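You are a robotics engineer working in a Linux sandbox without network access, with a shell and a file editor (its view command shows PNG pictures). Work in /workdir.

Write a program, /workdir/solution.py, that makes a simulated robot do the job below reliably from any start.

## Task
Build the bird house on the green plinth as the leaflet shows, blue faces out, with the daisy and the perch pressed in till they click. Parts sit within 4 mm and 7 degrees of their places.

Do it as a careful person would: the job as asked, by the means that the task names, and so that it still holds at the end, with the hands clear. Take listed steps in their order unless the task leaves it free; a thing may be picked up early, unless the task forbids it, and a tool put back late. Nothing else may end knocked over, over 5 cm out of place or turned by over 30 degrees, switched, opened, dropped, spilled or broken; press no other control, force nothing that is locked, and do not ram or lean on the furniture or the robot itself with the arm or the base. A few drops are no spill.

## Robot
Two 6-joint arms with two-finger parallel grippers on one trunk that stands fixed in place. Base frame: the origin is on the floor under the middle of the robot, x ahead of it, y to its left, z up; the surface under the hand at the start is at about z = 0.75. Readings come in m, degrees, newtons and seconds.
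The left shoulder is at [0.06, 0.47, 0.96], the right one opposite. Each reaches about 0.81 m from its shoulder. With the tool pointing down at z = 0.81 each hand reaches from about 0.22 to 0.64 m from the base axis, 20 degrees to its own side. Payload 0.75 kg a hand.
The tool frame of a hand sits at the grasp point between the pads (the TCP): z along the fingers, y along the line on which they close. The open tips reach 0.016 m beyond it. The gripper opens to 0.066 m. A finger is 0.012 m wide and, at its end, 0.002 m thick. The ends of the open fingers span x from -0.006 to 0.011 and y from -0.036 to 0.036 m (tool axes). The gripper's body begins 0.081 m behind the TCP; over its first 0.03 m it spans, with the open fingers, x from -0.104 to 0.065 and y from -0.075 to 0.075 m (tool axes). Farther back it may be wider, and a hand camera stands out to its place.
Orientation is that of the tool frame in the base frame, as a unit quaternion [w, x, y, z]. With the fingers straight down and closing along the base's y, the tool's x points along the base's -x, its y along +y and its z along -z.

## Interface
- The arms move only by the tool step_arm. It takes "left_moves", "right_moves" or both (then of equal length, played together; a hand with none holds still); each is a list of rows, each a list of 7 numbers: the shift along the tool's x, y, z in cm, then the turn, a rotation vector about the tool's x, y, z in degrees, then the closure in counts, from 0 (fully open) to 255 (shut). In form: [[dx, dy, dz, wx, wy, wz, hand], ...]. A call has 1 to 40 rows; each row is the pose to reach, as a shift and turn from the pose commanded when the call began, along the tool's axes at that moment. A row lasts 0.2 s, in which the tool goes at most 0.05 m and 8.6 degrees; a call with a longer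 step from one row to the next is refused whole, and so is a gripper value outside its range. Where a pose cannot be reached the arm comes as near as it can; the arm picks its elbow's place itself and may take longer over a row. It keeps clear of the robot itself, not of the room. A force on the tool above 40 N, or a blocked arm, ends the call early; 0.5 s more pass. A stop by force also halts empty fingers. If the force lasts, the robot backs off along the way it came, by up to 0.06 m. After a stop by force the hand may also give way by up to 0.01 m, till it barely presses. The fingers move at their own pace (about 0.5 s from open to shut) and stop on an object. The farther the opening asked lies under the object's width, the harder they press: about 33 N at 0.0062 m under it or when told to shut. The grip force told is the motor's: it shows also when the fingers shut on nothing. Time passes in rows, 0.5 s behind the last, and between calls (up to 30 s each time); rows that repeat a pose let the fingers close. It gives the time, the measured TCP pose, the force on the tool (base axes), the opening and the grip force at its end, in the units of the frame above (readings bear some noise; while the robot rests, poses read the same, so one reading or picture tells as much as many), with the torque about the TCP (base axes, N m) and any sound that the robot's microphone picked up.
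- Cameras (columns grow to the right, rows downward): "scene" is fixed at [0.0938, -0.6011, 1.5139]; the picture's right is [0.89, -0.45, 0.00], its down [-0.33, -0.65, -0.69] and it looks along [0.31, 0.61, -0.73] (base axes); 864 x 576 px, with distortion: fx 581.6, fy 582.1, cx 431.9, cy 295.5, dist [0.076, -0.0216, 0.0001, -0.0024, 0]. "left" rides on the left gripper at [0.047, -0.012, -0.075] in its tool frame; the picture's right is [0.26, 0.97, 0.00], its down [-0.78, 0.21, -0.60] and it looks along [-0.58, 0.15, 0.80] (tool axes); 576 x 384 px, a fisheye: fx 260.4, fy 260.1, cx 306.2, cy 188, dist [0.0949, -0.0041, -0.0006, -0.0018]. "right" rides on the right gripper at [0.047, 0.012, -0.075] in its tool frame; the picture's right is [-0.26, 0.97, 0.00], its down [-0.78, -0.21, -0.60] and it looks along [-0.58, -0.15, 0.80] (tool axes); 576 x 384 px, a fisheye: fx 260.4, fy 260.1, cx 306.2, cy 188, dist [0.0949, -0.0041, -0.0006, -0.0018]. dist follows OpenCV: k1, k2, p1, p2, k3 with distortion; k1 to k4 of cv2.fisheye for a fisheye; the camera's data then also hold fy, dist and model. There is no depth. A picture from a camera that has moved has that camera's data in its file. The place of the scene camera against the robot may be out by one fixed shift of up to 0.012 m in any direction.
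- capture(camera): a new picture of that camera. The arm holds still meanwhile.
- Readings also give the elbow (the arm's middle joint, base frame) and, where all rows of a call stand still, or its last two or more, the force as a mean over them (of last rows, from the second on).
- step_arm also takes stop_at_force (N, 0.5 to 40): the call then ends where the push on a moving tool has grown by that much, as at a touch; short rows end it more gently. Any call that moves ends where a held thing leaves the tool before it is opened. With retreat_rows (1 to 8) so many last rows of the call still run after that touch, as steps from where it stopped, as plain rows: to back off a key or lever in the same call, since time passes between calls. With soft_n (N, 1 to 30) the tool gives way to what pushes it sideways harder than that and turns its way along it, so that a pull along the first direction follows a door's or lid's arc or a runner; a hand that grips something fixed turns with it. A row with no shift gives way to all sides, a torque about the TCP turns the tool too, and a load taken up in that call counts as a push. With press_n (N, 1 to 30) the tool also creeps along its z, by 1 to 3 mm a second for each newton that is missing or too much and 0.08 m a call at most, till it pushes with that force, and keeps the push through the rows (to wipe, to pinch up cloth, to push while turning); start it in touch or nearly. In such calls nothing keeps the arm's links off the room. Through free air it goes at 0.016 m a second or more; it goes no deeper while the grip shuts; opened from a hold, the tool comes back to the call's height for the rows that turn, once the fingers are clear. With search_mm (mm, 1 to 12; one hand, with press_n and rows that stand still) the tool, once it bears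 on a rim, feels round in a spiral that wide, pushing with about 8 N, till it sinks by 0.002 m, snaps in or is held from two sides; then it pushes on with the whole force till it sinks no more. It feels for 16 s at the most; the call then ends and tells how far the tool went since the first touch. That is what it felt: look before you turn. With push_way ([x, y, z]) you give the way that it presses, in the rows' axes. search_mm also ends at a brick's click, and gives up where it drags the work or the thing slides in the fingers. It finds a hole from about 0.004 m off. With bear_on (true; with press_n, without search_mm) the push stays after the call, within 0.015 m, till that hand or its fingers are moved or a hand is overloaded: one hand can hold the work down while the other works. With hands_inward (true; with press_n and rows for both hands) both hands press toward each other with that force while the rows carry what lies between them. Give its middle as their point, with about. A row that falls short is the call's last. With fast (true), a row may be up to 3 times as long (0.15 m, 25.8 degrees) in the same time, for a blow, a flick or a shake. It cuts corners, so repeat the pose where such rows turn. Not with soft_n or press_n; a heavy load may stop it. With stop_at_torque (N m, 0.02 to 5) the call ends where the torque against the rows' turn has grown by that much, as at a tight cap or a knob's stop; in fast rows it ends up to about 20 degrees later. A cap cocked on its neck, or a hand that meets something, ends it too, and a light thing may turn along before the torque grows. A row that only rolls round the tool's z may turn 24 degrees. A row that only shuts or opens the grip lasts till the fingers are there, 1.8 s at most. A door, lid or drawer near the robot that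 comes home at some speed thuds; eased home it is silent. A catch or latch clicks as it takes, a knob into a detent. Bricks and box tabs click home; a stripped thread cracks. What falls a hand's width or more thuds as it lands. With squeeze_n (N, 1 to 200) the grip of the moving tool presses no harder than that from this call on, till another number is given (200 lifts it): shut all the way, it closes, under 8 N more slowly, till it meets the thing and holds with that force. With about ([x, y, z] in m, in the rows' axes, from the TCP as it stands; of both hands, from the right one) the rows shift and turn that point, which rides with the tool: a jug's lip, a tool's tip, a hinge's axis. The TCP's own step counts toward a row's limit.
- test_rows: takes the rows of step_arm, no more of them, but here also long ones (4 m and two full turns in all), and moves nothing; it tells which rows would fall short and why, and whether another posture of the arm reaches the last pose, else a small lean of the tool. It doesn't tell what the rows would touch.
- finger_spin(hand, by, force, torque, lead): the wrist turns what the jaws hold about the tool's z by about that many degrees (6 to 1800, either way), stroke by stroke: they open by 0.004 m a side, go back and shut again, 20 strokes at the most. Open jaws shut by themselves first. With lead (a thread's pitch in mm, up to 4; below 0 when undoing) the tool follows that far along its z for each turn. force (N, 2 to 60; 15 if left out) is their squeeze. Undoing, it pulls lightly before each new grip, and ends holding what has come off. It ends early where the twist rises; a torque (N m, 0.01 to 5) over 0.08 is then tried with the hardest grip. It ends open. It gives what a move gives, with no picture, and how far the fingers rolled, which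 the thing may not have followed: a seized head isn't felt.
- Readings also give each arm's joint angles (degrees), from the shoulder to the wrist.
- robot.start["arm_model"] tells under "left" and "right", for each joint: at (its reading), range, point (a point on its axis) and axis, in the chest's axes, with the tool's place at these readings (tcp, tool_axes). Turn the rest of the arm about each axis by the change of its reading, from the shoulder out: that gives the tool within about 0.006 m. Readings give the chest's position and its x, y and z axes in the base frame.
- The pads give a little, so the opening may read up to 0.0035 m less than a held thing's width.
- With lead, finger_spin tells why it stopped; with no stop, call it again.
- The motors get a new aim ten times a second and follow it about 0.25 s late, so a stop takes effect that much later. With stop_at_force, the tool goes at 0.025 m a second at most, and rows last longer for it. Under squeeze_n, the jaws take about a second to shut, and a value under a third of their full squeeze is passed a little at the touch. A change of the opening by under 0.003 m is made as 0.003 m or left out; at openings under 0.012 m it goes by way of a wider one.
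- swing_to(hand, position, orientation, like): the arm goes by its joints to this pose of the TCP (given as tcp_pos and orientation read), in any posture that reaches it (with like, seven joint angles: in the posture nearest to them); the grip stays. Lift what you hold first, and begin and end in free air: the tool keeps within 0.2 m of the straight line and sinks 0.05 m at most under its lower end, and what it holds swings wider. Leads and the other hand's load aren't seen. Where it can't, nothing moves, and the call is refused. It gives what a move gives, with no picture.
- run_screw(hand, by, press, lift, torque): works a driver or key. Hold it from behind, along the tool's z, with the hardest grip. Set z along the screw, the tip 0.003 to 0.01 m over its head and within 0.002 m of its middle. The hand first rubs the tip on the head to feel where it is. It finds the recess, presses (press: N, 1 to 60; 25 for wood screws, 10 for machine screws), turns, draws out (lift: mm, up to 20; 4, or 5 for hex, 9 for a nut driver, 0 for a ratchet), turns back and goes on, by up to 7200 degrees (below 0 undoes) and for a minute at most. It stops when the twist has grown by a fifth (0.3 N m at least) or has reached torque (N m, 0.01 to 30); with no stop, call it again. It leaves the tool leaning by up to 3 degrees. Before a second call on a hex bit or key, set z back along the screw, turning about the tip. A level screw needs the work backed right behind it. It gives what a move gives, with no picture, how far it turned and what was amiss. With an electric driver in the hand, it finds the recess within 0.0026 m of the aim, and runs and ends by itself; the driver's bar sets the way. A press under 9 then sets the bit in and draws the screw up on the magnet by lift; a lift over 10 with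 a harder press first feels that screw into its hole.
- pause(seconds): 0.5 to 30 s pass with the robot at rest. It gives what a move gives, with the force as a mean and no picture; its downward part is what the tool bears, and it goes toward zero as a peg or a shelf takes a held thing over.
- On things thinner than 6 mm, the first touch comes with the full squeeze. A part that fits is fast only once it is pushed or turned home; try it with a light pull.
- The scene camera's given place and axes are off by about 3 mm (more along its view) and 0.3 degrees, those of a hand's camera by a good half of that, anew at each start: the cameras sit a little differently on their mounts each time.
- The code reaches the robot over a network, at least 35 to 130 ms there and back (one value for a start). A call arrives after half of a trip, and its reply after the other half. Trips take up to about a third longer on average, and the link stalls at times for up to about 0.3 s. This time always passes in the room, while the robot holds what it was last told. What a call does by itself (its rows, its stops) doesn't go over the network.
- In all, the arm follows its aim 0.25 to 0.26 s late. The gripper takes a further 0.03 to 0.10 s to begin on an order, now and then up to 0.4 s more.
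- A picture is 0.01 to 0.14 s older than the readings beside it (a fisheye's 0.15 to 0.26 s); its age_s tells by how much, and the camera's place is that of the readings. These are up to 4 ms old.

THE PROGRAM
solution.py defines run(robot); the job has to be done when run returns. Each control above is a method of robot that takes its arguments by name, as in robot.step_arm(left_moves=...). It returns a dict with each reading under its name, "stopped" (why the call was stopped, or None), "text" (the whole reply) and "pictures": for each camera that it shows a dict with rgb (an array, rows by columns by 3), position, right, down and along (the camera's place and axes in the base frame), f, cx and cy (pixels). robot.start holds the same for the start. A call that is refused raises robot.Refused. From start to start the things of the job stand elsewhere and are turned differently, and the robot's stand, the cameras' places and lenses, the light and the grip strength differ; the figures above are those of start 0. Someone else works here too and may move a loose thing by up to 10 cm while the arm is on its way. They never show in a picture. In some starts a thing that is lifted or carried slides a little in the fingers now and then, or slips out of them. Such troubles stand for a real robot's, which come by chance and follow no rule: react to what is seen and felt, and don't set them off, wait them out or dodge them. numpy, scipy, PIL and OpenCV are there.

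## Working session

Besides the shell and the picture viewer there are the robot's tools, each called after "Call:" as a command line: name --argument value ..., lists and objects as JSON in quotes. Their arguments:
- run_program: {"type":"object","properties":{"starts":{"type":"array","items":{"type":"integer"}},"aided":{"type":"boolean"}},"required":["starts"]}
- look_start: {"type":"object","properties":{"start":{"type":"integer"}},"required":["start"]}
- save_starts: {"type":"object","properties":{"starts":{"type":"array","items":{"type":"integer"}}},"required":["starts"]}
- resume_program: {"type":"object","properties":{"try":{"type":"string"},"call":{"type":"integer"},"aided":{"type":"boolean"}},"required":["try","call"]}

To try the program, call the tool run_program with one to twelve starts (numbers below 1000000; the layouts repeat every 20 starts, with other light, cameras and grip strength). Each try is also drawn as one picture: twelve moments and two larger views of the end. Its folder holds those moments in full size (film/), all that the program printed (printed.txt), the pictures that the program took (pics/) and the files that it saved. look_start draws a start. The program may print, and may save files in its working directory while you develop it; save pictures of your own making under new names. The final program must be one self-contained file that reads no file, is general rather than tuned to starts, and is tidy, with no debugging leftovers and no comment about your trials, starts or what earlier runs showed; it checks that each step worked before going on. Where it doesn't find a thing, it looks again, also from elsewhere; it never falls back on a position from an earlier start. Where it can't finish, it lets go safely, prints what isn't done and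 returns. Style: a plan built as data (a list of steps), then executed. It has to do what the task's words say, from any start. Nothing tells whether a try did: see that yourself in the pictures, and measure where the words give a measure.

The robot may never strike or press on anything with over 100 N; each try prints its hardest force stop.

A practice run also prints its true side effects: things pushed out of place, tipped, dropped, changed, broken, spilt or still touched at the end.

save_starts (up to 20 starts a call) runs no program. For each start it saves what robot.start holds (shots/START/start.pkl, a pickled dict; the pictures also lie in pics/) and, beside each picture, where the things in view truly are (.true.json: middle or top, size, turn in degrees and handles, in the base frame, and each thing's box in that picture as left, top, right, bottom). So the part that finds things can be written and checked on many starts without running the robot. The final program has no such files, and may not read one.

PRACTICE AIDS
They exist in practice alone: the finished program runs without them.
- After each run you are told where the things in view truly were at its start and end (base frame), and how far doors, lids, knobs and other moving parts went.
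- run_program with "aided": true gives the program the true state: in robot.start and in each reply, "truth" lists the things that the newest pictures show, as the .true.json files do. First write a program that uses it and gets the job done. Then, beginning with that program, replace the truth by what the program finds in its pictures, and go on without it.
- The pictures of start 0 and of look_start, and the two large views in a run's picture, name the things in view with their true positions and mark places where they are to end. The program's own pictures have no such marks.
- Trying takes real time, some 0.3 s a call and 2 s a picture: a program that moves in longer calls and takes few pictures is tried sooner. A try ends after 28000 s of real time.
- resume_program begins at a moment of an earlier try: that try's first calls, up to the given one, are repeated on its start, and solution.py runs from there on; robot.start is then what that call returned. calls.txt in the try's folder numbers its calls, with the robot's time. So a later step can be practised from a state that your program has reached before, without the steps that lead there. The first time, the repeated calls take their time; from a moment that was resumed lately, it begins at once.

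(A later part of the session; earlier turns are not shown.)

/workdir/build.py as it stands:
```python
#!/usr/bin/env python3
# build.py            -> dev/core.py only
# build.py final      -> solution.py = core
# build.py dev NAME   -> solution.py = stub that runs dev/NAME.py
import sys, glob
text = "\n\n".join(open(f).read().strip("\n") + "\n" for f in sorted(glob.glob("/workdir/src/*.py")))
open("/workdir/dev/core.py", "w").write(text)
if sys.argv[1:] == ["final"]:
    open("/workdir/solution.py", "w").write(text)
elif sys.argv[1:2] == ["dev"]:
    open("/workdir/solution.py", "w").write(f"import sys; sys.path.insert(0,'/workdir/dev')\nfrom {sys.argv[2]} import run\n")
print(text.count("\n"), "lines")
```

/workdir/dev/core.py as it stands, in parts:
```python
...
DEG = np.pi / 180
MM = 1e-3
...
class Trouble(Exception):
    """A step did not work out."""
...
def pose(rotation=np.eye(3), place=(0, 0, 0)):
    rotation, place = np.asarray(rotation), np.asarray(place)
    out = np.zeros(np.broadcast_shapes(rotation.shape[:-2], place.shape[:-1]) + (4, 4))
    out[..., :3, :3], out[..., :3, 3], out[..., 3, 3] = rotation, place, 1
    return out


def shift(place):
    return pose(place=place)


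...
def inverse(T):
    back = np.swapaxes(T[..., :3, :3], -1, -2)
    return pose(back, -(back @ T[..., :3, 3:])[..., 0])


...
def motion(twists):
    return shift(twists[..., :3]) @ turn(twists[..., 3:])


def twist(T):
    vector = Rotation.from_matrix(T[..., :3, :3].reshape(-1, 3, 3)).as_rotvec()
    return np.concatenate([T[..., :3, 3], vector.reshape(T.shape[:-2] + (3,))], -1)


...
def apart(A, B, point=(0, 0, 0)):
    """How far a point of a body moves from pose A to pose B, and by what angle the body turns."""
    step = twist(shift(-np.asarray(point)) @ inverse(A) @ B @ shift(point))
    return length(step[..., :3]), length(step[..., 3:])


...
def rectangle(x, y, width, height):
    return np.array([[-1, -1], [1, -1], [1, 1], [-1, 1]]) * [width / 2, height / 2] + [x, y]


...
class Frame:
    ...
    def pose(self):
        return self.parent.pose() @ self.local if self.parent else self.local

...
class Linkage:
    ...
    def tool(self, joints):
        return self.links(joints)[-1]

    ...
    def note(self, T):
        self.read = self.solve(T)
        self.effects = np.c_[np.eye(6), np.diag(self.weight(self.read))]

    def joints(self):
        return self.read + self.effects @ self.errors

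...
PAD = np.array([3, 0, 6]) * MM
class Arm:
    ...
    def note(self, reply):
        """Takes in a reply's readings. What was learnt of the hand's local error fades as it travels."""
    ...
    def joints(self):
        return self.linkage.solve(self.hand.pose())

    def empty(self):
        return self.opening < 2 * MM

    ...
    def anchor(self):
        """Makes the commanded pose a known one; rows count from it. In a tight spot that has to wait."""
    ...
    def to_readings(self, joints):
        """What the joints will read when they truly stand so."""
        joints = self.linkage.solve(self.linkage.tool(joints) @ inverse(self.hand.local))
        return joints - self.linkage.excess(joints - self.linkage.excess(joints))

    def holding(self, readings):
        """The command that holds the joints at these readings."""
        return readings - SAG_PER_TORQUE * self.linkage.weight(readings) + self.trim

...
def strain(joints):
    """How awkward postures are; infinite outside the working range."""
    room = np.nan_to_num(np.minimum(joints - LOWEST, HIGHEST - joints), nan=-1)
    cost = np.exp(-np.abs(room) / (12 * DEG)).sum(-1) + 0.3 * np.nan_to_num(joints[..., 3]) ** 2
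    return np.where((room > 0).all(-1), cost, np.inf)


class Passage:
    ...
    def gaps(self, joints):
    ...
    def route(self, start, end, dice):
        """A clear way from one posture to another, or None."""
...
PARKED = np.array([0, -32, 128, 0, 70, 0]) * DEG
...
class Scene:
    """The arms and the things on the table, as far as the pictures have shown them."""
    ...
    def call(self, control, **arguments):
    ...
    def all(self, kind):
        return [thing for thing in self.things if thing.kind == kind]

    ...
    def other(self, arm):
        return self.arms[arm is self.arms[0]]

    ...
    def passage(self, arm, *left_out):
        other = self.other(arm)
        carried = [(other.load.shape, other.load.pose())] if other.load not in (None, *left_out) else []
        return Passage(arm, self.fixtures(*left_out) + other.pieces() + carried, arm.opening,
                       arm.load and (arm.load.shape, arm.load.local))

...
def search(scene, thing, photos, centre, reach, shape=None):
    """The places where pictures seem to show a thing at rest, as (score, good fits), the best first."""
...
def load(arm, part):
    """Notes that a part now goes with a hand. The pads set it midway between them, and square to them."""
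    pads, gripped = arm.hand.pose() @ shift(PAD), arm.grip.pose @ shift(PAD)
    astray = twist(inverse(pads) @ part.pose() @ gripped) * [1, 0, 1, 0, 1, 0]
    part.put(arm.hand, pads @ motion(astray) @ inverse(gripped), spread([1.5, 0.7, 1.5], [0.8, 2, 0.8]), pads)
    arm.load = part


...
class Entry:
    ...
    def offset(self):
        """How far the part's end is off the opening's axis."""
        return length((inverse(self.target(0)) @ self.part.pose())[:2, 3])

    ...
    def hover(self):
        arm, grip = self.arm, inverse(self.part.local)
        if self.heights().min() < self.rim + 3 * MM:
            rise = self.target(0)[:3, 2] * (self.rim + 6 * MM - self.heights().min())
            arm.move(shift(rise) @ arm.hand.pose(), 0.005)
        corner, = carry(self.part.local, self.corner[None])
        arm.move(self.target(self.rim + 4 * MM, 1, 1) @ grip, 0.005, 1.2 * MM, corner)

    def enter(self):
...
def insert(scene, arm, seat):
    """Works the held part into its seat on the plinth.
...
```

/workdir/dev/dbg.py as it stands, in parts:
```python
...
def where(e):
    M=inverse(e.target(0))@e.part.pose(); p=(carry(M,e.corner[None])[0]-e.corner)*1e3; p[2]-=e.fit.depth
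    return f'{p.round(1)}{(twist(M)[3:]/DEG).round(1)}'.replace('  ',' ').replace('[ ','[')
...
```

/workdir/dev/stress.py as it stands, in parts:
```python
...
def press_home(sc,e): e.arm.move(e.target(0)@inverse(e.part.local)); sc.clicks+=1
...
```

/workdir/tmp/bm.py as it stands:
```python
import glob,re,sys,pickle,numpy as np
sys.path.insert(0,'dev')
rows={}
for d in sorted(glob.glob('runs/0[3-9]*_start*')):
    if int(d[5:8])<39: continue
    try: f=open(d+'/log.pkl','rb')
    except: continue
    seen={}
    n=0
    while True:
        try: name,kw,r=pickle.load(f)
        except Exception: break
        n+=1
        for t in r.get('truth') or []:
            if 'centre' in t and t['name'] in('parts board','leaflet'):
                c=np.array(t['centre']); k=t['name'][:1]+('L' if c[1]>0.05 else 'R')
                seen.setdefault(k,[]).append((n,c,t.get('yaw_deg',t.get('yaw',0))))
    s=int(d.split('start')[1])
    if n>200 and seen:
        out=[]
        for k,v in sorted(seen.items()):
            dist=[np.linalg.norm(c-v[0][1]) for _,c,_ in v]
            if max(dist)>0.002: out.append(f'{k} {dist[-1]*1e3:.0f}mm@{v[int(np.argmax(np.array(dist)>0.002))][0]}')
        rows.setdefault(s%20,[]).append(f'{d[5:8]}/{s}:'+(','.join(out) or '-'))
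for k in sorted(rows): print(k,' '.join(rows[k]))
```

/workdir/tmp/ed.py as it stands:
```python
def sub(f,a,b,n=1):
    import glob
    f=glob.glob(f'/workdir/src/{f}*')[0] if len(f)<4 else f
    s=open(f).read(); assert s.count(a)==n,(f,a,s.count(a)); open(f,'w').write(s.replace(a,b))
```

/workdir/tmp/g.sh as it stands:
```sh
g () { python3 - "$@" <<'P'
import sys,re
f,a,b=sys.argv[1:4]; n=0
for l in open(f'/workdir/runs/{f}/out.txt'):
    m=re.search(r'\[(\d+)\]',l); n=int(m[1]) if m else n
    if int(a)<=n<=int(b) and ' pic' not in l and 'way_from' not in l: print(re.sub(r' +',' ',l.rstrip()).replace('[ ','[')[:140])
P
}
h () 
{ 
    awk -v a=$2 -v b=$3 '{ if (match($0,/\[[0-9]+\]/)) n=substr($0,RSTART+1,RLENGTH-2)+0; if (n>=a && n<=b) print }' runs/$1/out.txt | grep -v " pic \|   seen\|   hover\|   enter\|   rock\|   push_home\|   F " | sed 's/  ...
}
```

```bash
cd /workdir; cp -r src tmp/src_1805; python - <<'E'
import sys; sys.path.insert(0,'tmp')
from ed import sub
sub('50','''        return np.where((np.abs(cosine) < 1)[..., None], joints, np.nan)''','''        return np.where((np.abs(cosine) < 1.03)[..., None], joints, np.nan)''')
sub('50','''"""The joint angles for tool poses, NaN where the wrist is out of reach."""''','''"""The joint angles for tool poses, NaN where the wrist is plainly out of reach."""''')
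sub('50','rectangle(-70, 0, 68, 44), -143, -104)','rectangle(-72, 0, 72, 44), -143, -96)')
sub('00','from contextlib import suppress','import re\nfrom contextlib import suppress')
sub('60','''    def anchor(self):
        """Makes the commanded pose a known one; rows count from it. In a tight spot that has to wait."""
        self.command, self.adrift = self.linkage.tool(self.holding(self.linkage.read)), True
        quaternion = np.roll(Rotation.from_matrix(self.command[:3, :3]).as_quat(), 1)
        with suppress(Trouble):
            self.scene.call("swing_to", hand=self.name, position=self.command[:3, 3].tolist(),
                            orientation=quaternion.tolist(), like=self.reply[f"{self.name}_joint angles"])
            self.adrift = False
''','''    def anchor(self, guess=None):
        """Makes the commanded pose a known one; rows count from it. In a tight spot a guess has to do for now."""
        rest = self.linkage.tool(self.holding(self.linkage.read))
        self.command, self.adrift = rest if guess is None else guess, True
        quaternion = np.roll(Rotation.from_matrix(rest[:3, :3]).as_quat(), 1)
        with suppress(Trouble):
            self.scene.call("swing_to", hand=self.name, position=rest[:3, 3].tolist(),
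                            orientation=quaternion.tolist(), like=self.reply[f"{self.name}_joint angles"])
            self.command, self.adrift = rest, False
''')
sub('60','''            self.command = chunk[-1]
            if self.reply["stopped"] or "out of reach" in self.reply["text"]:
                reason = self.reply["stopped"] or "out of reach"
                for arm in self.scene.arms:
                    arm.anchor()
                raise Trouble(f"the {self.name} arm was held up: {reason}")
            if self.load and self.empty():
                raise Trouble(f"the {self.load.kind} slipped out of the fingers")
''','''            self.check([self.command, *chunk])

    def check(self, poses):
        """Sees how the way through these commands went. A stop resets both arms' commands."""
        self.command = poses[-1]
        if reason := self.reply["stopped"]:
            for arm in self.scene.arms:
                arm.anchor()
            raise Trouble(f"the {self.name} arm was held up: {reason}")
        if short := re.search(r"out of reach.*?row (\\d+)(?:.*?short by ([\\d.]+) m)?", self.reply["text"]):
            before, wanted = poses[int(short[1]) - 1:][:2]
            share = min(1, float(short[2] or 0) / (apart(before, wanted)[0] + 0.1 * MM))
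            self.anchor(wanted @ motion(share * twist(inverse(wanted) @ before)))
            raise Trouble(f"the {self.name} arm fell short of its aim")
        if self.load and self.empty():
            raise Trouble(f"the {self.load.kind} slipped out of the fingers")
''')
sub('82','''def press_home(scene, entry):
    """Pushes harder step by step, till the part clicks or skids."""
    arm, holder, heard = entry.arm, scene.other(entry.arm), scene.clicks
''','''def press_home(scene, entry):
    """Pushes harder step by step, till the part clicks or skids."""
    arm, holder, heard = entry.arm, scene.other(entry.arm), scene.clicks
''')
sub('82','''    stand = holder.hand.pose() @ shift(PAD)
    with suppress(Trouble):
        entry.hover()
        entry.enter()
        if entry.offset() < 6 * MM:
''','''    stand, heard = holder.hand.pose() @ shift(PAD), scene.clicks
    with suppress(Trouble):
        entry.hover()
        entry.enter()
        if scene.clicks == heard and entry.offset() < 6 * MM:
''')
E
sed -n 1,200p dev/stress.py | head -120; cat go.sh; cat dev/full.py | head -120
```

```text
"""stress.py SEED0 SEED1: whole plan on a kinematic stand-in from saved after-survey states, with noise. Finds planning dead ends."""
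import sys,re,time,os; sys.path[:0]=['/workdir/dev','/workdir/tmp']; os.chdir('/workdir')
from ov import *
import core, traceback
from types import SimpleNamespace as NS
RUNS={}
for run in sorted(glob.glob('runs/04[689]_*')+glob.glob('runs/05[0-9]_*')):
    if glob.glob(run+'/state0.pkl'):
        m=re.search(r'=== \[(\d+)\] \d+s step 1 ',open(run+'/out.txt').read())
        if m: RUNS.setdefault(int(run.split('start')[1])%20,[]).append((run,int(m[1])))
LOG=[]; G=NS(step='',rng=None,calls=0,verbose=False)
def note(*a):
    LOG.append(f'{G.step}:'+' '.join(map(str,a)))
    if G.verbose: print(LOG[-1],flush=True)
def who():
    f=sys._getframe(2); out=[]
    while f and len(out)<3:
        if f.f_code.co_name not in('follow','send','move','go','f','<lambda>','press','wiggle'): out.append(f.f_code.co_name)
        f=f.f_back
    return '<'.join(out)
def setq(s,q):
    s.command=s.linkage.tool(q); r=q+SAG_PER_TORQUE*s.linkage.weight(q)-s.trim; s.reading=s.linkage.tool(r); s.linkage.note(s.reading)
def send(s,aims,**o):
    aims=np.array(aims); G.calls+=1
    if not np.isfinite(aims).all(): raise Trouble(f'the {s.name} arm does not reach that far')
    q0=s.joints(); setq(s,aims[-1])
    s.opening=float(s.grip.width-PAD_GIVE) if s.grip and s.closure==255 else WIDEST*(1-s.closure/255)
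    true=aims+(s.joints()-aims[-1]); sc=s.scene
    if length(true[-1]-q0)>.3*DEG:
        over=np.maximum(LOWEST-true,true-HIGHEST).max(0)/DEG
        if over.max()>6: note('RANGE',s.name,who(),over.argmax(),round(over.max()))
        o_=sc.other(s); hp=s.linkage.pieces(true,np.full(len(true),s.opening))[:5]; near=s.hand.pose()[:3,3]
        for name,obs in [(t.kind,[(t.shape,t.pose())]) for t in sc.things if t.known and t is not s.load and t is not G.held.get(s)]+[('trunk',[(TRUNK,SAME)]),('arm',o_.pieces()),('table',[(TABLE,sc.table.pose())])]:
            g=clearance(hp,obs,-FAR).min()
            if g<-4*MM: note('HIT',s.name,name,round(g*1e3),who())
Arm.send=send; Arm.anchor=lambda s:setattr(s,'adrift',False); Scene.call=lambda *a,**k:None
fo=Arm.follow; Arm.follow=lambda s,j,push=0.,relax=True: fo(s,j,0.,True)
Arm.bear=lambda s,f:None
def observe(sc,arms,doubtful=()):
    out=[]
    for arm in arms:
        p=Photo(sc,arm,arm.lens); out.append(p)
        for t in {e for d in doubtful for e in(*d.bases(),d)}:
            n=len(arm.lens.outline(t.shape,inverse(arm.camera.pose())@t.pose(),sc.screens(arm,t),2 if t.shape.round else 4)[0])
            p.matches[t]=NS(good=n>=22,edges=n,edge_share=.9) if n>=16 else None
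    return out
Scene.observe=observe; core.left_behind=lambda *a:False
def press_home(sc,e): e.arm.move(e.target(0)@inverse(e.part.local)); sc.clicks+=1
core.press_home=press_home
ld=core.load
def load_(arm,part):
    ld(arm,part)
    if part.kind!='plinth':
        e=motion(G.rng.normal(size=6)*spread([1.3,.1,1.2],[.4,1.5,.4])*(3 if G.rng.random()<.04 else 1)); part.local=shift(PAD)@e@shift(-PAD)@part.local
core.load=load_
pi=core.pinch
def pinch_(sc,arm,part,grip): G.held[arm]=part; pi(sc,arm,part,grip)
core.pinch=pinch_
tp=core.turn_plinth
def turn_(sc):
    tp(sc); pl,=sc.all('plinth'); T=pl.pose(); r=G.rng
    pl.local=inverse(sc.table.pose())@shift([*r.normal(size=2)*.004,0])@T@turn(Z,r.normal(-1.5,2.2)*DEG); T=pl.pose()
    G.stand=f'({T[0,3]:.3f} {T[1,3]:+.3f} {heading(T)/DEG:.0f})'; G.sig.append(G.stand)
PLAN[1].work=turn_
wt=core.way_from_table
def wt_(sc,parts,track):
    w=wt(sc,parts,track)
    if w.cost>(22 if parts[0].kind in SNAPPING else 9): G.sig.append(f'{parts[0].kind[:5]}={w.cost:.0f}')
    return w
core.way_from_table=wt_
ho=core.hand_over
def ho_(sc,w): G.sig.append(w.part.kind[:2]+'>'); ho(sc,w)
core.hand_over=ho_
for C in (Chore,Mount):
    def do(s,sc,o=C.do):
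        G.step=PLAN.index(s)
        try: o(s,sc)
        except Exception as e:
            note('!!!',e if isinstance(e,Trouble) else traceback.format_exc()); G.fails+=1; save(sc,f'tmp/stress/{G.seed}_{G.fails}.pkl')
            if G.fails>3: raise SystemExit
            raise
    C.do=do
core.print=lambda *a:None
def disturb(sc,r):
    for t in sc.all('leaflet'): t.local=t.local@motion(r.normal(size=6)*spread(5,1.5)*[1,1,0,0,0,1])
    if r.random()<.5: return ''
    kind=r.choice(['roof','daisy','perch','perch','left board','plinth']); t,=sc.all(kind); T=t.pose(); riders=sc.riders(t)
    others=[(o.shape,o.pose()) for o in sc.things if o.known and o is not t and o not in riders]
    for _ in range(60):
        a=r.uniform(0,7); d=r.uniform(.025,.1); M=shift([d*np.cos(a),d*np.sin(a),0])@T
        base=[b for b in sc.all('right board') if t.kind in RESTS and b.shape.distance(carry(inverse(b.pose()),t.middle()[None]*[1,1,0]+.755*Z))[0]<0]
        mid=carry(M,t.shape.middle[None])
        if base and base[0].shape.distance(carry(inverse(base[0].pose()),mid*[1,1,0]+.755*Z))[0]>0: continue
        if mid[0,0]>.27+t.shape.size*.4 and clearance([(t.shape,(shift(3*MM*Z)@M)[None])],others,-FAR)[0]>1.5*MM:
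            t.local=inverse(t.parent.pose())@M; return f'{kind} moved {d*np.cos(a)*1e3:.0f},{d*np.sin(a)*1e3:.0f}'
    return ''
def one(seed):
    r=G.rng=np.random.default_rng(seed); G.seed=seed; n=seed%20; run,k=RUNS[n][r.integers(len(RUNS[n]))]
    sc=state(run,k); sc.dice=np.random.default_rng(seed); LOG.clear(); G.fails=0; G.sig=[]; G.held={}; G.calls=0; t0=time.process_time()
    for t in sc.things: t.agreement=1.; t.homes=[]
    for a in sc.arms: a.hand.local=SAME; a.trim=np.zeros(6); setq(a,a.holding(a.linkage.read))
    moved=disturb(sc,r); done={PLAN[0]}
    try: execute(sc,done); G.step='end'; stand_back(sc)
    except SystemExit: pass
    left=[PLAN.index(s) for s in PLAN if s not in done or not s.holds(sc)]
    print(seed,f'L{n}',moved,*G.sig,'FAILED '+str(left) if left else 'ok',f'{time.process_time()-t0:.0f}s',*['\n      '+l for l in list(dict.fromkeys(LOG))[:8]],flush=True)
if __name__=='__main__':
    os.makedirs('tmp/stress',exist_ok=True)
    for seed in range(int(sys.argv[1]),int(sys.argv[2]),int(sys.argv[3]) if sys.argv[3:] else 1): one(seed)
#!/bin/bash
# go.sh [STOP]  |  go.sh RUNDIRPREFIX CALL [STOP] : whole run from the start / from a saved state, stopping before step STOP
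if [ -z "$2" ]; then v="None,${1:-99}"; else v="'$(ls -d /workdir/runs/$1*)/state$2.pkl',${3:-99}"; fi
sed -i "s#^STATE,STOP_=.*#STATE,STOP_=$v#" /workdir/dev/full.py
cd /workdir && ./build.py dev full && python3 -c "
import sys; sys.path.insert(0,'dev'); import full"
from dbg import *
STATE,STOP_=None,99
def run(robot): whole(robot,STATE,STOP_)
```

Call:
save_starts --starts '[184,300,301,302,303,304,305,306,307,308,309,310,311,312,313,314,315,316,317,318]'

```text
shots/184: start.pkl, pics/000_scene.true.json, pics/000_right.true.json, pics/000_left.true.json
shots/300: start.pkl, pics/000_scene.true.json, pics/000_right.true.json, pics/000_left.true.json
shots/301: start.pkl, pics/000_scene.true.json, pics/000_right.true.json, pics/000_left.true.json
shots/302: start.pkl, pics/000_scene.true.json, pics/000_right.true.json, pics/000_left.true.json
shots/303: start.pkl, pics/000_scene.true.json, pics/000_right.true.json, pics/000_left.true.json
shots/304: start.pkl, pics/000_scene.true.json, pics/000_right.true.json, pics/000_left.true.json
shots/305: start.pkl, pics/000_scene.true.json, pics/000_right.true.json, pics/000_left.true.json
shots/306: start.pkl, pics/000_scene.true.json, pics/000_right.true.json, pics/000_left.true.json
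shots/307: start.pkl, pics/000_scene.true.json, pics/000_right.true.json, pics/000_left.true.json
shots/308: start.pkl, pics/000_scene.true.json, pics/000_right.true.json, pics/000_left.true.json
shots/309: start.pkl, pics/000_scene.true.json, pics/000_right.true.json, pics/000_left.true.json
shots/310: start.pkl, pics/000_scene.true.json, pics/000_right.true.json, pics/000_left.true.json
shots/311: start.pkl, pics/000_scene.true.json, pics/000_right.true.json, pics/000_left.true.json
shots/312: start.pkl, pics/000_scene.true.json, pics/000_right.true.json, pics/000_left.true.json
shots/313: start.pkl, pics/000_scene.true.json, pics/000_right.true.json, pics/000_left.true.json
shots/314: start.pkl, pics/000_scene.true.json, pics/000_right.true.json, pics/000_left.true.json
shots/315: start.pkl, pics/000_scene.true.json, pics/000_right.true.json, pics/000_left.true.json
shots/316: start.pkl, pics/000_scene.true.json, pics/000_right.true.json, pics/000_left.true.json
shots/317: start.pkl, pics/000_scene.true.json, pics/000_right.true.json, pics/000_left.true.json
shots/318: start.pkl, pics/000_scene.true.json, pics/000_right.true.json, pics/000_left.true.json
```

```bash
cd /workdir; ./go.sh; cat > tmp/st0.py <<'E'
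"""start postures: can both arms be parked?"""
import sys,glob,pickle; sys.path[:0]=['dev','tmp']
from core import *
import core
from types import SimpleNamespace as NS
np.set_printoptions(precision=0,suppress=True,linewidth=200)
rows=[]
for f in sorted(glob.glob('shots/*/start.pkl')):
    st=pickle.load(open(f,'rb')); sc=Scene(NS(start=st)); out=[]
    for arm in sc.arms:
        j=np.array(st[f'{arm.name}_joint angles']); rows.append(np.r_[arm.joints()/DEG,arm.reading[:3,3]*1e3])
        way=sc.passage(arm).route(arm.joints(),PARKED,sc.dice)
        g=sc.passage(arm).gaps(arm.joints()[None])[0]
        bad=way is None or not np.isfinite(arm.to_readings(way)).all() or g<.01 or not np.isfinite(strain(arm.joints()))
        if bad: out.append(f'{arm.name} q={arm.joints()/DEG} read={j} gap={g*1e3:.0f} way={None if way is None else len(way)} tcp={arm.reading[:3,3]*1e3}')
        arm.linkage.note(arm.linkage.tool(PARKED))
    if out: print(f.split('/')[1],*out)
rows=np.array(rows); print(len(rows)//2); print(rows.min(0),rows.max(0),sep='\n')
E
python tmp/st0.py
```

```text
2605 lines
184 left q=[-59.  59.  15.   0. 109. -59.] read=[ 59.  58.   0.  15.   0. 109.  59.] gap=-3 way=20 tcp=[351. -16. 952.]
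318 left q=[-59.  52.  24.   0. 105. -58.] read=[ 59.  52.   0.  24.   0. 104.  58.] gap=9 way=19 tcp=[352. -10. 966.]
40
[ -65.  -12.   15.   -0.   78.  -65.  263. -421.  952.]
[  61.   59.  107.    0.  109.   61.  442.  722. 1096.]
```

Call:
save_starts --starts '[324,344,364,384,404,424,338,358,378,398,418,438,322,342,362,335,355,375,339,359]'

```text
shots/324: start.pkl, pics/000_scene.true.json, pics/000_right.true.json, pics/000_left.true.json
shots/344: start.pkl, pics/000_scene.true.json, pics/000_right.true.json, pics/000_left.true.json
shots/364: start.pkl, pics/000_scene.true.json, pics/000_right.true.json, pics/000_left.true.json
shots/384: start.pkl, pics/000_scene.true.json, pics/000_right.true.json, pics/000_left.true.json
shots/404: start.pkl, pics/000_scene.true.json, pics/000_right.true.json, pics/000_left.true.json
shots/424: start.pkl, pics/000_scene.true.json, pics/000_right.true.json, pics/000_left.true.json
shots/338: start.pkl, pics/000_scene.true.json, pics/000_right.true.json, pics/000_left.true.json
shots/358: start.pkl, pics/000_scene.true.json, pics/000_right.true.json, pics/000_left.true.json
shots/378: start.pkl, pics/000_scene.true.json, pics/000_right.true.json, pics/000_left.true.json
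shots/398: start.pkl, pics/000_scene.true.json, pics/000_right.true.json, pics/000_left.true.json
shots/418: start.pkl, pics/000_scene.true.json, pics/000_right.true.json, pics/000_left.true.json
shots/438: start.pkl, pics/000_scene.true.json, pics/000_right.true.json, pics/000_left.true.json
shots/322: start.pkl, pics/000_scene.true.json, pics/000_right.true.json, pics/000_left.true.json
shots/342: start.pkl, pics/000_scene.true.json, pics/000_right.true.json, pics/000_left.true.json
shots/362: start.pkl, pics/000_scene.true.json, pics/000_right.true.json, pics/000_left.true.json
shots/335: start.pkl, pics/000_scene.true.json, pics/000_right.true.json, pics/000_left.true.json
shots/355: start.pkl, pics/000_scene.true.json, pics/000_right.true.json, pics/000_left.true.json
shots/375: start.pkl, pics/000_scene.true.json, pics/000_right.true.json, pics/000_left.true.json
shots/339: start.pkl, pics/000_scene.true.json, pics/000_right.true.json, pics/000_left.true.json
shots/359: start.pkl, pics/000_scene.true.json, pics/000_right.true.json, pics/000_left.true.json
```

```bash
cd /workdir; python tmp/st0.py; cat tmp/tr2.py | head -40; cat src/79*
```

```text
184 left q=[-59.  59.  15.   0. 109. -59.] read=[ 59.  58.   0.  15.   0. 109.  59.] gap=-3 way=20 tcp=[351. -16. 952.]
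318 left q=[-59.  52.  24.   0. 105. -58.] read=[ 59.  52.   0.  24.   0. 104.  58.] gap=9 way=19 tcp=[352. -10. 966.]
324 left q=[-58.  53.  21.   0. 108. -58.] read=[ 58.  53.   0.  21.   0. 108.  58.] gap=16 way=19 tcp=[352.  -3. 974.]
339 right q=[55. 30. 65.  0. 86. 54.] read=[55. 30.  0. 65.  0. 86. 54.] gap=10 way=16 tcp=[346. -64. 966.]
344 left q=[-58.  49.  30.  -0. 102. -58.] read=[ 58.  49.   0.  30.   0. 102.  58.] gap=12 way=19 tcp=[352.  -6. 969.]
358 left q=[-58.  49.  30.   0. 102. -58.] read=[ 58.  49.   0.  30.   0. 102.  58.] gap=9 way=19 tcp=[352.  -4. 966.]
384 left q=[-59.  52.  25.   0. 104. -58.] read=[ 59.  52.   0.  25.   0. 104.  58.] gap=7 way=19 tcp=[352. -10. 964.]
398 left q=[-57.  45.  31.  -0. 105. -57.] read=[ 57.  45.   0.  31.   0. 105.  57.] gap=30 way=18 tcp=[ 352.   14. 1002.]
404 left q=[-58.  50.  29.   0. 102. -58.] read=[ 58.  50.   0.  28.   0. 102.  58.] gap=12 way=19 tcp=[352.  -7. 969.]
60
[ -65.  -14.   15.   -0.   78.  -65.  263. -421.  952.]
[  63.   59.  109.    0.  109.   63.  442.  722. 1099.]
import sys,time; sys.path.insert(0,'dev')
from truth import *
for n in map(int,sys.argv[1:]):
    sc=true_scene(n)
    pl=sc.all('plinth')[0]; t=time.time(); goal=best_stand(sc); t1=time.time()
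    tr=roomiest_track(sc,pl,goal); dt=time.time()-t1
    around=[(t.shape,t.pose()) for t in sc.things if t is not pl]
    new=clearance([(pl.shape,shift(4*MM*Z)@tr)],around,-FAR)+.0032
    try: a,g,part=stroke(sc,pl,tr); st=f'{a.name} {desc(g)} {len(part)}/{len(tr)}'
    except Trouble as e: st=str(e)
    print(n,'start',(pl.pose()[:2,3]*1e3).round(),round(heading(pl.pose())/DEG),'goal',(goal[:2,3]*1e3).round(),round(heading(goal)/DEG),f'end {new[-1]*1e3:.1f} min {new.min()*1e3:.1f} x',(tr[:,0,3].min()*1e3).round(),(tr[:,0,3].max()*1e3).round(),st,f'{t1-t:.0f}s {dt:.1f}s',flush=True)
# -------------------------------------------------------------------------------- turning the plinth
# The arms are stiff along their reach and soft across it. So the plinth is first turned till the
# house's front looks toward the arm that will press the daisy in.

FRONT = at(0, -35, 26)
FRAMEWORK = [("post", at(-50, 65, 6, -90)), ("post", at(50, 65, 6, 180)),
             ("post", at(-50, -35, 6)), ("post", at(50, -35, 6, 90)),
             ("wall", at(-50, 15, 26, -90)), ("wall", at(50, 15, 26, 90)),
             ("plain gable", at(0, 65, 26, 180)), ("drilled gable", FRONT)]
PERCH_HOLE, DAISY_HOLE = at(0, 2, 25) @ UPRIGHT, at(0, 2, 70) @ UPRIGHT
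FENCE_SEATS = [at(*slot, 6) for slot in SLOTS]
# The plinth is gripped between a socket and its side.
SOCKET_GRIPS = stacked(pinches(34, X, -Z, [(np.sign(x) * 78, y, 22) for x, y in SOCKETS], range(-20, 21, 10), 0, TIP))


def on_table(scene, x, y, yaw):
    return shift(np.stack(np.broadcast_arrays(x, y, scene.table.pose()[2, 3]), -1)) @ turn(Z, yaw)


def gaps_about(scene, plinth, yaws):
    """A grid of x and y about the plinth, and how far it would be from other things at each heading and place."""
    cell, rim = 2 * MM, 66
    xs, ys = plinth.pose()[:2, 3:] + np.arange(-150, 151) * cell
    places = np.stack(np.meshgrid(xs, ys, scene.table.pose()[2, 3] + np.array([0.004, 0.022]), indexing="ij"), -1)
    free = np.min([thing.shape.distance(carry(inverse(thing.pose()), places)).min(-1) for thing in scene.things
                   if thing.known and thing.parent is scene.table and thing is not plinth], axis=0)
    corners = carry(turn(Z, yaws), level(PLINTH_OUTLINE, 0) * MM)[..., 1::-1] / cell + rim
    outlines = [cv2.polylines(np.zeros((2 * rim + 1,) * 2, np.uint8), [np.int32(c.round())], True, 1) for c in corners]
    inner = slice(rim, -rim, 2)
    return xs[inner], ys[inner], np.array([cv2.erode(np.float32(free), line)[inner, inner] for line in outlines])


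def roomiest_track(scene, plinth, goal):
    """The poses by which the plinth slides to a goal, clear of its neighbours and within easy reach."""
    start, angle = plinth.pose(), wrapped(heading(goal) - heading(plinth.pose()))
    yaws = heading(start) + np.linspace(0, angle, int(abs(angle) / (3.5 * DEG)) + 2)
    xs, ys, gaps = gaps_about(scene, plinth, yaws)
    costs = 0.03 + np.exp(-gaps / 0.005) + 0.3 * (np.exp((0.33 - xs) / 0.01) + np.exp((xs - 0.5) / 0.02))[:, None]
    costs[:, [0, -1]] = costs[:, :, [0, -1]] = 1e12
    steps = np.array([*product((0, 1, -1), repeat=3)][1:])
    links = diags(length(steps), steps @ [costs[0].size, len(ys), 1], (costs.size,) * 2) @ diags(costs.ravel())
    first, last = (np.ravel_multi_index((k, np.abs(xs - T[0, 3]).argmin(), np.abs(ys - T[1, 3]).argmin()), costs.shape)
                   for k, T in ((0, start), (len(yaws) - 1, goal)))
    onward, nodes = dijkstra(links, indices=last, return_predecessors=True)[1], [first]
    while nodes[-1] != last:
        nodes.append(onward[nodes[-1]])
    k, i, j = np.unravel_index([*nodes[:-1:2], last], costs.shape)
    return on_table(scene, xs[i], ys[j], yaws[k])


def front_costs(staying, arm, stand, kind, seat):
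    """What it costs to fit a part at the front by each row of its grips, with the house at some stand."""
    house = [(SHAPES[kind], stand @ place) for kind, place in (("plinth", SAME), *FRAMEWORK)]
    track = rising(stand @ seat, 0, FITS[kind].depth * MM + 0.012)
    return (holding_costs(staying + house, arm, GRIPS[kind], track) + GRIPS[kind].cost).min(1)


def best_stand(scene):
    """The pose of the plinth between the boards that suits the work best, even if it is missed a little."""
    (plinth,), (daisy,) = scene.all("plinth"), scene.all("daisy")
    boards = scene.all("left board") + scene.all("right board")
    arm, stands = scene.arms[int(daisy.middle()[1] < plinth.middle()[1])], []
    things = [thing for thing in scene.things if thing.known and thing is not plinth]
    around = [(thing.shape, thing.pose()) for thing in things]
    staying = scene.fixtures(plinth, daisy, *(thing for thing in things if thing.kind in dict(FRAMEWORK)))
    picks = holding_costs(scene.fixtures(daisy), arm, GRIPS["daisy"], lifting(daisy)).min(1).clip(0, 3 * HAND_OVER)
    x0, y0, _ = np.mean([board.middle() for board in boards], axis=0)
    for x, askew in product(x0 + np.arange(-0.06, 0.07, 0.02), np.arange(-30, 46, 15) * DEG):
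        yaw = np.arctan2(*([x, y0, 0] - arm.linkage.shoulder)[1::-1]) - 90 * DEG + askew
        row = on_table(scene, x, y0 + np.array(sorted(np.arange(-0.04, 0.04, 0.003), key=abs)), yaw)
        gaps = clearance([(plinth.shape, shift(4 * MM * Z) @ row)], around, -FAR)
        T, tightness = row[gaps.argmax()], 1.5 * np.exp(-gaps.max() / 0.005)
        pressing = sum((pick + front_costs(staying, arm, T, kind, FRONT @ hole)).min()
                       for kind, hole, pick in (("daisy", DAISY_HOLE, picks), ("perch", PERCH_HOLE, 0)))
        fencing = sum(min(front_costs(staying, arm, shift(miss * X) @ T, "fence", seat).min(), 12)
                      for seat, miss in product(FENCE_SEATS, (-0.012, 0.012))) / 2
        stands.append((pressing + fencing + tightness + (askew / (25 * DEG)) ** 2 + 25 * abs(x - 0.365), T))
    return min(stands, key=lambda stand: stand[0])[1]


def stroke(scene, plinth, track):
    """An arm, a grip, and as much of a track as the arm can slide the plinth along."""
    for strokes in range(1, 5):
        part = track[:len(track) // strokes + 1]
        costs = np.array([holding_costs(scene.fixtures(plinth), arm, SOCKET_GRIPS, part) for arm in scene.arms])
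        costs += 3 * (1 + SOCKET_GRIPS.pose[:, 2, 2]) ** 0.5
        if costs.min() < 2.5 + strokes:
            i, k = np.unravel_index(costs.argmin(), costs.shape)
            return scene.arms[i], SOCKET_GRIPS[k], part
    raise Trouble("neither hand can move the plinth")


def drag(arm, track):
    """Slides the load along a track. The soft waist is led by as much as it lags."""
    lead = np.zeros(6)
    for joints in arm.linkage.solve(track @ inverse(arm.load.local)):
        lead[0] = np.clip(lead[0] + 0.7 * arm.follow(joints[None], lead, relax=False)[0], -4 * DEG, 4 * DEG)


def turn_plinth(scene):
    (plinth,), goal = scene.all("plinth"), best_stand(scene)
    for _ in range(7):
        review(scene)
        way, angle = apart(plinth.pose(), goal)
        if way < 0.012 and angle < 6 * DEG:
            return
        arm, grip, track = stroke(scene, plinth, roomiest_track(scene, plinth, goal))
        take(scene, arm, plinth, grip)
        try:
            drag(arm, track[1:])
        finally:
            set_down(scene, plinth, plinth.pose())
            let_go(arm)
        for thing in scene.things:
            if thing.parent is scene.table:
                thing.loosen(SLIDE, axes_of(thing.shape, thing.pose()))
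        sight_of(scene, arm, plinth)
        look_round(scene, plinth.middle(), 0.3, 2, [plinth], arm, doubtful=[plinth])
    raise Trouble("the plinth does not come round")
```

```bash
cd /workdir; export OMP_NUM_THREADS=1; cp dev/core.py tmp/core_s.py; (python dev/stress.py 2000 2020 2 > tmp/s_a.txt 2>&1 &) ; (python dev/stress.py 2001 2020 2 > tmp/s_b.txt 2>&1 &) ; python tmp/bm.py | tail -14; . tmp/g.sh; h 058_start179 498 600 | head -70
```

```text
6 042/26:- 050/66:- 055/146:lR 5mm@794 057/166:-
7 041/7:- 050/67:- 051/87:lR 7mm@707,pR 1mm@716 055/147:lR 14mm@887
8 042/28:pL 18mm@685 049/68:lR 7mm@160 053/128:-
9 041/9:- 050/69:- 051/89:pR 2mm@781 057/169:-
10 042/30:pL 2mm@652 044/30:- 045/30:- 047/30:- 050/70:pL 27mm@141
11 042/31:- 049/71:-
12 042/32:- 050/72:-
13 042/33:pL 2mm@1065,pR 2mm@634 046/53:- 050/73:pL 2mm@159 057/173:lR 2mm@163
14 046/54:pL 6mm@613 055/154:lR 28mm@834
15 046/55:lR 18mm@102 048/75:lR 3mm@114,pL 14mm@124 049/95:lR 12mm@109,pL 10mm@105 053/135:lR 7mm@115,pL 8mm@112 058/175:lR 21mm@115,pR 21mm@627
16 046/56:-
17 039/37:- 048/77:lR 3mm@871,pR 2mm@515 051/97:pR 2mm@773 058/197:-
18 046/58:pL 5mm@130,pR 4mm@107 057/178:pL 38mm@143 058/198:-
19 046/59:lR 2mm@911 051/99:- 053/139:lR 14mm@196 058/179:-
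 final 1.4mm 0.4deg 
=== [498] 819s step 10 fit a perch to the drilled gable cpu 163
 [498] 825s way_from_table (6s) 16.8 right 60deg@[0. 5. 44.]w16 > None
 [511] 837s pick_up (12s) [-1.14 -3.45 -1.46]mm [-6.2 1.28 -0.03]deg w14.3
 [511] 842s way_from_hand (5s) 13.9 right 54deg@[0. 3. 46.]w16 > None
 steady plain gable 30deg@[22. 0. 112.]w6
!!! [578] 938s the perch cannot be tilted over its place
 [578] 938s recover
=== [578] 938s step 10 fit a perch to the drilled gable cpu 186
 [578] 943s way_from_hand (6s) 15.3 right 81deg@[0. 3. 41.]w16 > 120deg@[4. -1. 15.]w11
 [598] 971s hand_over (24s) [1.11 -0.11 0.73]mm [-0.05 0.76 -0.02]deg w12.2
 [598] 972s way_from_hand (1s) 9.8 left 119deg@[2. -1. 14.]w11 > 50deg@[-1. -3. 31.]w11
```

```bash
cd /workdir; cat src/76*
```

```text
# ------------------------------------------------------------------------------------ choosing grips

STANDOFFS = np.array([0.045, 0.06, 0.075, 0.09])
BRUSH = -2 * MM
# Costs: of passing a part to the other hand, and of trying again by a grip that has failed.
HAND_OVER, SETBACK = 3.0, 4.0
SNAPPING = ("perch", "daisy")
TIP = np.array([4, 0, 11]) * MM
NOTCH = turn(Z, 22.5 * DEG)[:3, 0]
HALVES = QUARTERS[::2]
SYMMETRIES = {"fence": HALVES, "roof": HALVES,
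              "daisy": turn(Z, np.arange(8) * 45 * DEG), "perch": turn(Z, np.arange(24) * 15 * DEG)}


@dataclass
class Grip:
    """A hand's pose in a part's frame and the part's width there, or a stack of such.

    With the opening the fingers clear the part, and backed by the standoff they are free of it.
    """
    pose: np.ndarray
    width: np.ndarray
    opening: np.ndarray
    standoff: np.ndarray
    cost: np.ndarray

    def __getitem__(self, index):
        return Grip(*(field[index] for field in vars(self).values()))

    def backed(self, way):
        return self.pose @ shift(np.multiply.outer(way, -Z))

    def alike(self, kind):
        """The grips that a part's symmetry makes of this one, along a last axis."""
        poses = SYMMETRIES.get(kind, SAME[None]) @ self.pose[..., None, :, :]
        return Grip(poses, *(np.multiply.outer(v, np.ones(poses.shape[-3])) for v in list(vars(self).values())[1:]))


def pinches(width, closing, approach, points, leans, cost=0.0, pad=PAD, slack=14):
    """The fields of the grips that put the pads on points (mm), leaning about the line on which they close."""
    found = []
    for point, lean, y in product(points, leans, (closing, -closing)):
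        z = turn(closing, lean * DEG)[:3, :3] @ approach
        T = pose(np.c_[np.cross(y, z), y, z], np.array(point) * MM) @ shift(-pad)
        found.append((T, width * MM, min((width + slack) * MM, WIDEST), STANDOFFS[0], cost))
    return found


def stacked(found):
    return Grip(*map(np.array, zip(*found)))


def workable(kind, found):
    """The grips in which only the pads come near the part: a row for each, with those that are alike."""
    grips, part = stacked(found), [(SHAPES[kind], SAME)]

    def finger_gaps(way):
        hands, across = grips.backed(way), np.outer(grips.opening / 2, Y)
        return clearance([(finger, hands @ shift(side * across)) for finger, side in zip(FINGERS, (1, -1))], part)

    grips.standoff = STANDOFFS[sum(finger_gaps(way) < 12 * MM for way in STANDOFFS[:-1])]
    palms = [(draw_palm(side), grips.pose) for side in (1, -1)]
    return grips[(finger_gaps(0) > 1.5 * MM) & (clearance(palms, part) > 6 * MM)].alike(kind)


def panel_grips(top, sides):
    found = pinches(6, Y, -Z, top, range(-75, 76, 15))
    for side in (1, -1):
        found += pinches(6, Y, -side * X, [(side * x, 0, z) for x, z in sides], range(-40, 41, 20), 0.5)
    return found


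GABLE_GRIPS = panel_grips([(0, 0, 132), (22, 0, 112), (-22, 0, 112)], [(28, 40), (28, 70)])
GRIPS = {kind: workable(kind, found) for kind, found in {
    "post": [grip for axis in (X, Y) for z, cost in ((50, 0), (75, 0.1), (100, 0.6))
             for grip in pinches(22, axis, -Z, [(0, 0, z)], range(-105, 106, 15), cost)],
    "wall": panel_grips([(0, 0, 80), (18, 0, 82), (-18, 0, 82)], [(28, 35), (28, 60)]),
    "plain gable": GABLE_GRIPS,
    "drilled gable": GABLE_GRIPS,
    "fence": pinches(60, X, -Z, [(0, 0, 44)], range(-90, 91, 10))[::2]
             + pinches(6, Y, -Z, [(-8, 0, 46), (8, 0, 46)], range(-70, 71, 10), 3, slack=10)[::2]
             + pinches(6, Y, -Z, [(-24, 0, 46), (24, 0, 46)], range(-70, 71, 10), 5, slack=10)[::2]
             + pinches(6, Y, -X, [(20, 0, 12)], (0, 30, 60, 90), 1, slack=10)
             + pinches(60, X, Y, [(0, -2.5, z) for z in (10, 28, 46)], (-10, 0, 10), 2, TIP),
    "daisy": pinches(49, NOTCH, -Z, [(0, 0, 14.5)], range(-60, 61, 10), 0, TIP, 12)[::2]
             + pinches(49, NOTCH, Z, [(0, 0, 7.5)], (-20, 0, 20), 0, TIP, 12)[::2],
    "perch": pinches(11.2, X, -Z, [(0, 0, 18), (0, 0, 27)], range(-120, -39, 10), 0, TIP, 8)
             + pinches(16, X, -Z, [(0, 0, 42)], range(-120, 1, 15), 6, TIP, 7)
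             + pinches(49, Z, -Y, [(0, 0, 24.5)], [0], 1.5, TIP, 8),
    "roof": [grip for y, cost in ((0, 0), (18, 0.6), (36, 2))
             for grip in pinches(14, X, -Z, [(0, y, 84)], range(-75, 76, 15), cost, TIP)]
            + [grip for x, y, cost in ((64, 0, 4), (64, 30, 5), (64, -30, 5), (64, 58, 8), (64, -58, 8),
                                       (45, 56, 8), (45, -56, 8))
               for grip in pinches(5, unit(X + Z), unit(Z - X), [(x, y, 78.5 - x)], range(-135, 136, 15), cost)],
}.items()}


def rising(T, *heights):
    """A part's poses as it moves along its own z."""
    return T @ shift(np.outer(heights, Z))


def lifting(part):
    return shift(np.outer([0.002, 0.03], Z)) @ part.pose()


def holding_costs(fixtures, arm, grips, track):
    """What it costs to take or leave a part at the first pose of a track, and to move it along the track."""
    flat = grips[grips.width > 0]
    coming = [track[0] @ flat.backed(way) for way in (flat.standoff, flat.standoff / 2)]
    joints = arm.linkage.solve(np.array([*coming, *(T @ flat.pose for T in track)]))
    steps = np.nan_to_num(np.abs(np.diff(joints, axis=0)), nan=np.pi).max((0, 2))
    costs = np.where(steps < 50 * DEG, strain(joints).max(0) + 2 * steps, np.inf)
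    gaps = np.full(len(costs), FAR)
    for stage in np.roll(joints, -2, 0):
        able = np.nonzero(np.isfinite(costs) & (gaps > BRUSH))[0]
        gaps[able] = np.minimum(gaps[able], Passage(arm, fixtures, flat.opening[able]).gaps(stage[able]))
    tightness = 4 * np.exp(-gaps.clip(BRUSH) / 0.004) + 2 * np.exp(-gaps.clip(BRUSH) / 0.0012)
    return np.where(gaps > BRUSH, costs + tightness, np.inf).reshape(grips.width.shape)


def taking_costs(giver, given, taker, grips, needs):
    """What it costs to take a part out of a hand by each grip, added to the needs of its row. Dear rows come last."""
    held = [giver.linkage.hand_pieces(given.backed(way), given.opening) for way in (0, 0.02)]
    cheap = needs < needs.min() + 4
    for rows in (cheap, ~cheap & np.isfinite(needs)):
        gaps = np.where(rows[:, None], FAR, 0 * grips.width)
        for share, pieces in ((0, held[0]), (0.4, held[0]), (1, held[0]), (0, held[1])):
            able = gaps > 4 * MM
            hands = taker.linkage.hand_pieces(grips[able].backed(share * grips.standoff[able]), grips.opening[able])
            gaps[able] = np.minimum(gaps[able], clearance(hands, pieces, 4 * MM))
        if (gaps > 4 * MM).any():
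            break
    return HAND_OVER + needs[:, None] + np.where(gaps > 4 * MM, 6 * np.exp(-gaps.clip(0) / 0.008), np.inf)


def meeting(scene, part, arms, grips):
    """The cost and pose of a part in the air where two arms can have it by their grips."""
    dice, count = scene.dice, 6000
    places = dice.uniform([0.32, -0.15, 0.9], [0.48, 0.15, 1.15], (count, 3))
    poses = pose(Rotation.random(count, dice).as_matrix(), places) @ shift(-part.shape.middle)
    joints = np.array([[arm.linkage.solve(poses @ grip.backed(way)) for way in (0, grip.standoff)]
                       for arm, grip in zip(arms, grips)])
    steps = np.nan_to_num(np.abs(joints[:, 0] - joints[:, 1]), nan=np.pi).max((0, 2))
    costs = strain(joints).max(1).sum(0) + np.where(steps < 30 * DEG, 2 * steps, np.inf)
    costs += 4 * (places[:, 2] - 1) + 8 * part.shape.size * (1 - poses[:, 2, 2])
    best, fixtures = np.argsort(costs)[:min(40, np.isfinite(costs).sum())], scene.fixtures(part)
    for arm, grip, stages in zip(arms, grips, joints):
        room = Passage(arm, fixtures, grip.opening, (part.shape, inverse(grip.pose)))
        for stage in stages:
            best = best[room.gaps(stage[best]) > 0.022]
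    return (costs[best[0]], poses[best[0]]) if len(best) else (np.inf, None)


@dataclass
class Way:
    """How a part gets to its seat: one arm holds it so, and may have to pass it to the other."""
    cost: float
    part: Thing = None
    arm: Arm = None
    grip: Grip = None
    next_grip: Grip = None
    meeting: np.ndarray = None
    symmetry: np.ndarray = None


def cheaper(*ways):
    return min(ways, key=lambda way: way.cost)


def fitting_costs(scene, arm, part, grips, track):
    """What it costs to fit a part by each grip. A push fit needs more room, and an arm that pushes along its reach."""
    costs = holding_costs(scene.fixtures(part), arm, grips, track) + grips.cost
    reach = unit((track[0, :3, 3] - arm.linkage.shoulder) * [1, 1, 0])
    return 2 * costs + 12 * (1 + reach @ track[0, :3, 2]) ** 2 if part.kind in SNAPPING else costs


def seating_needs(scene, part, track):
    """For each arm, the cost of fitting a part by each row of its grips."""
    return {arm: fitting_costs(scene, arm, part, GRIPS[part.kind], track).min(1) for arm in scene.arms}


def passing(scene, offers, needs, best):
    """The best of a given way and those that go on from offers by a hand-over. Needs are as from seating_needs."""
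    for offer in sorted(offers, key=lambda offer: offer.cost + needs[scene.other(offer.arm)].min())[:40]:
        grips, taker = GRIPS[offer.part.kind], scene.other(offer.arm)
        if offer.cost + HAND_OVER + needs[taker].min() >= best.cost - 1.5:
            break
        costs = offer.cost + taking_costs(offer.arm, offer.grip, taker, grips, needs[taker])
        for index in np.c_[np.unravel_index(np.argsort(costs, None)[:8], costs.shape)]:
            cost, grip = costs[tuple(index)], grips[tuple(index)]
            if cost < best.cost - 1:
                awkward, T = meeting(scene, offer.part, (offer.arm, taker), (offer.grip, grip))
                best = cheaper(best, replace(offer, cost=cost + awkward / 2, next_grip=grip, meeting=T))
    return best


def with_hand_overs(scene, offers, needs, best):
    """The best of a given way, those with one hand-over, and those where the other hand gives the part back."""
    best = passing(scene, offers, needs, best)
    if offers and best.cost > cheaper(*offers).cost + 3 * HAND_OVER + 3:
        grips, arm = GRIPS[offers[0].part.kind], cheaper(*offers).arm
        helper = scene.other(arm)
        back = [taking_costs(helper, grips[row, 0], arm, grips, needs[arm]).min() for row in range(len(grips.width))]
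        best = passing(scene, offers, {arm: needs[arm] + np.inf, helper: back + grips.cost[:, 0] / 2 + 1}, best)
    return best


def way_from_hand(scene, arm, track):
    """The best way for a held part to get to the seat where a track begins."""
    part = arm.load
    offer = Way(0, part, arm, replace(arm.grip, pose=inverse(part.local)))
    alike = offer.grip.alike(part.kind)
    costs = fitting_costs(scene, arm, part, alike, track)
    direct = replace(offer, cost=costs.min(), symmetry=alike.pose[costs.argmin()] @ part.local)
    if direct.cost < 3 * HAND_OVER:
        return direct
    return with_hand_overs(scene, [offer], seating_needs(scene, part, track), direct)


def way_from_table(scene, parts, track):
    """The best way for one of several like parts to get to the seat where a track begins."""
    grips, best, offers = GRIPS[parts[0].kind], Way(np.inf), []
    needs = seating_needs(scene, parts[0], track)
    for part, arm in product(parts, scene.arms):
        costs = holding_costs(scene.fixtures(part), arm, grips, lifting(part))
        for index in zip(*np.nonzero(np.isfinite(costs))):
            best = cheaper(best, Way(costs[index] + needs[arm][index[0]], part, arm, grips[index]))
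            offers.append(Way(costs[index] + grips.cost[index] / 2, part, arm, grips[index]))
    return with_hand_overs(scene, offers, needs, best)
```

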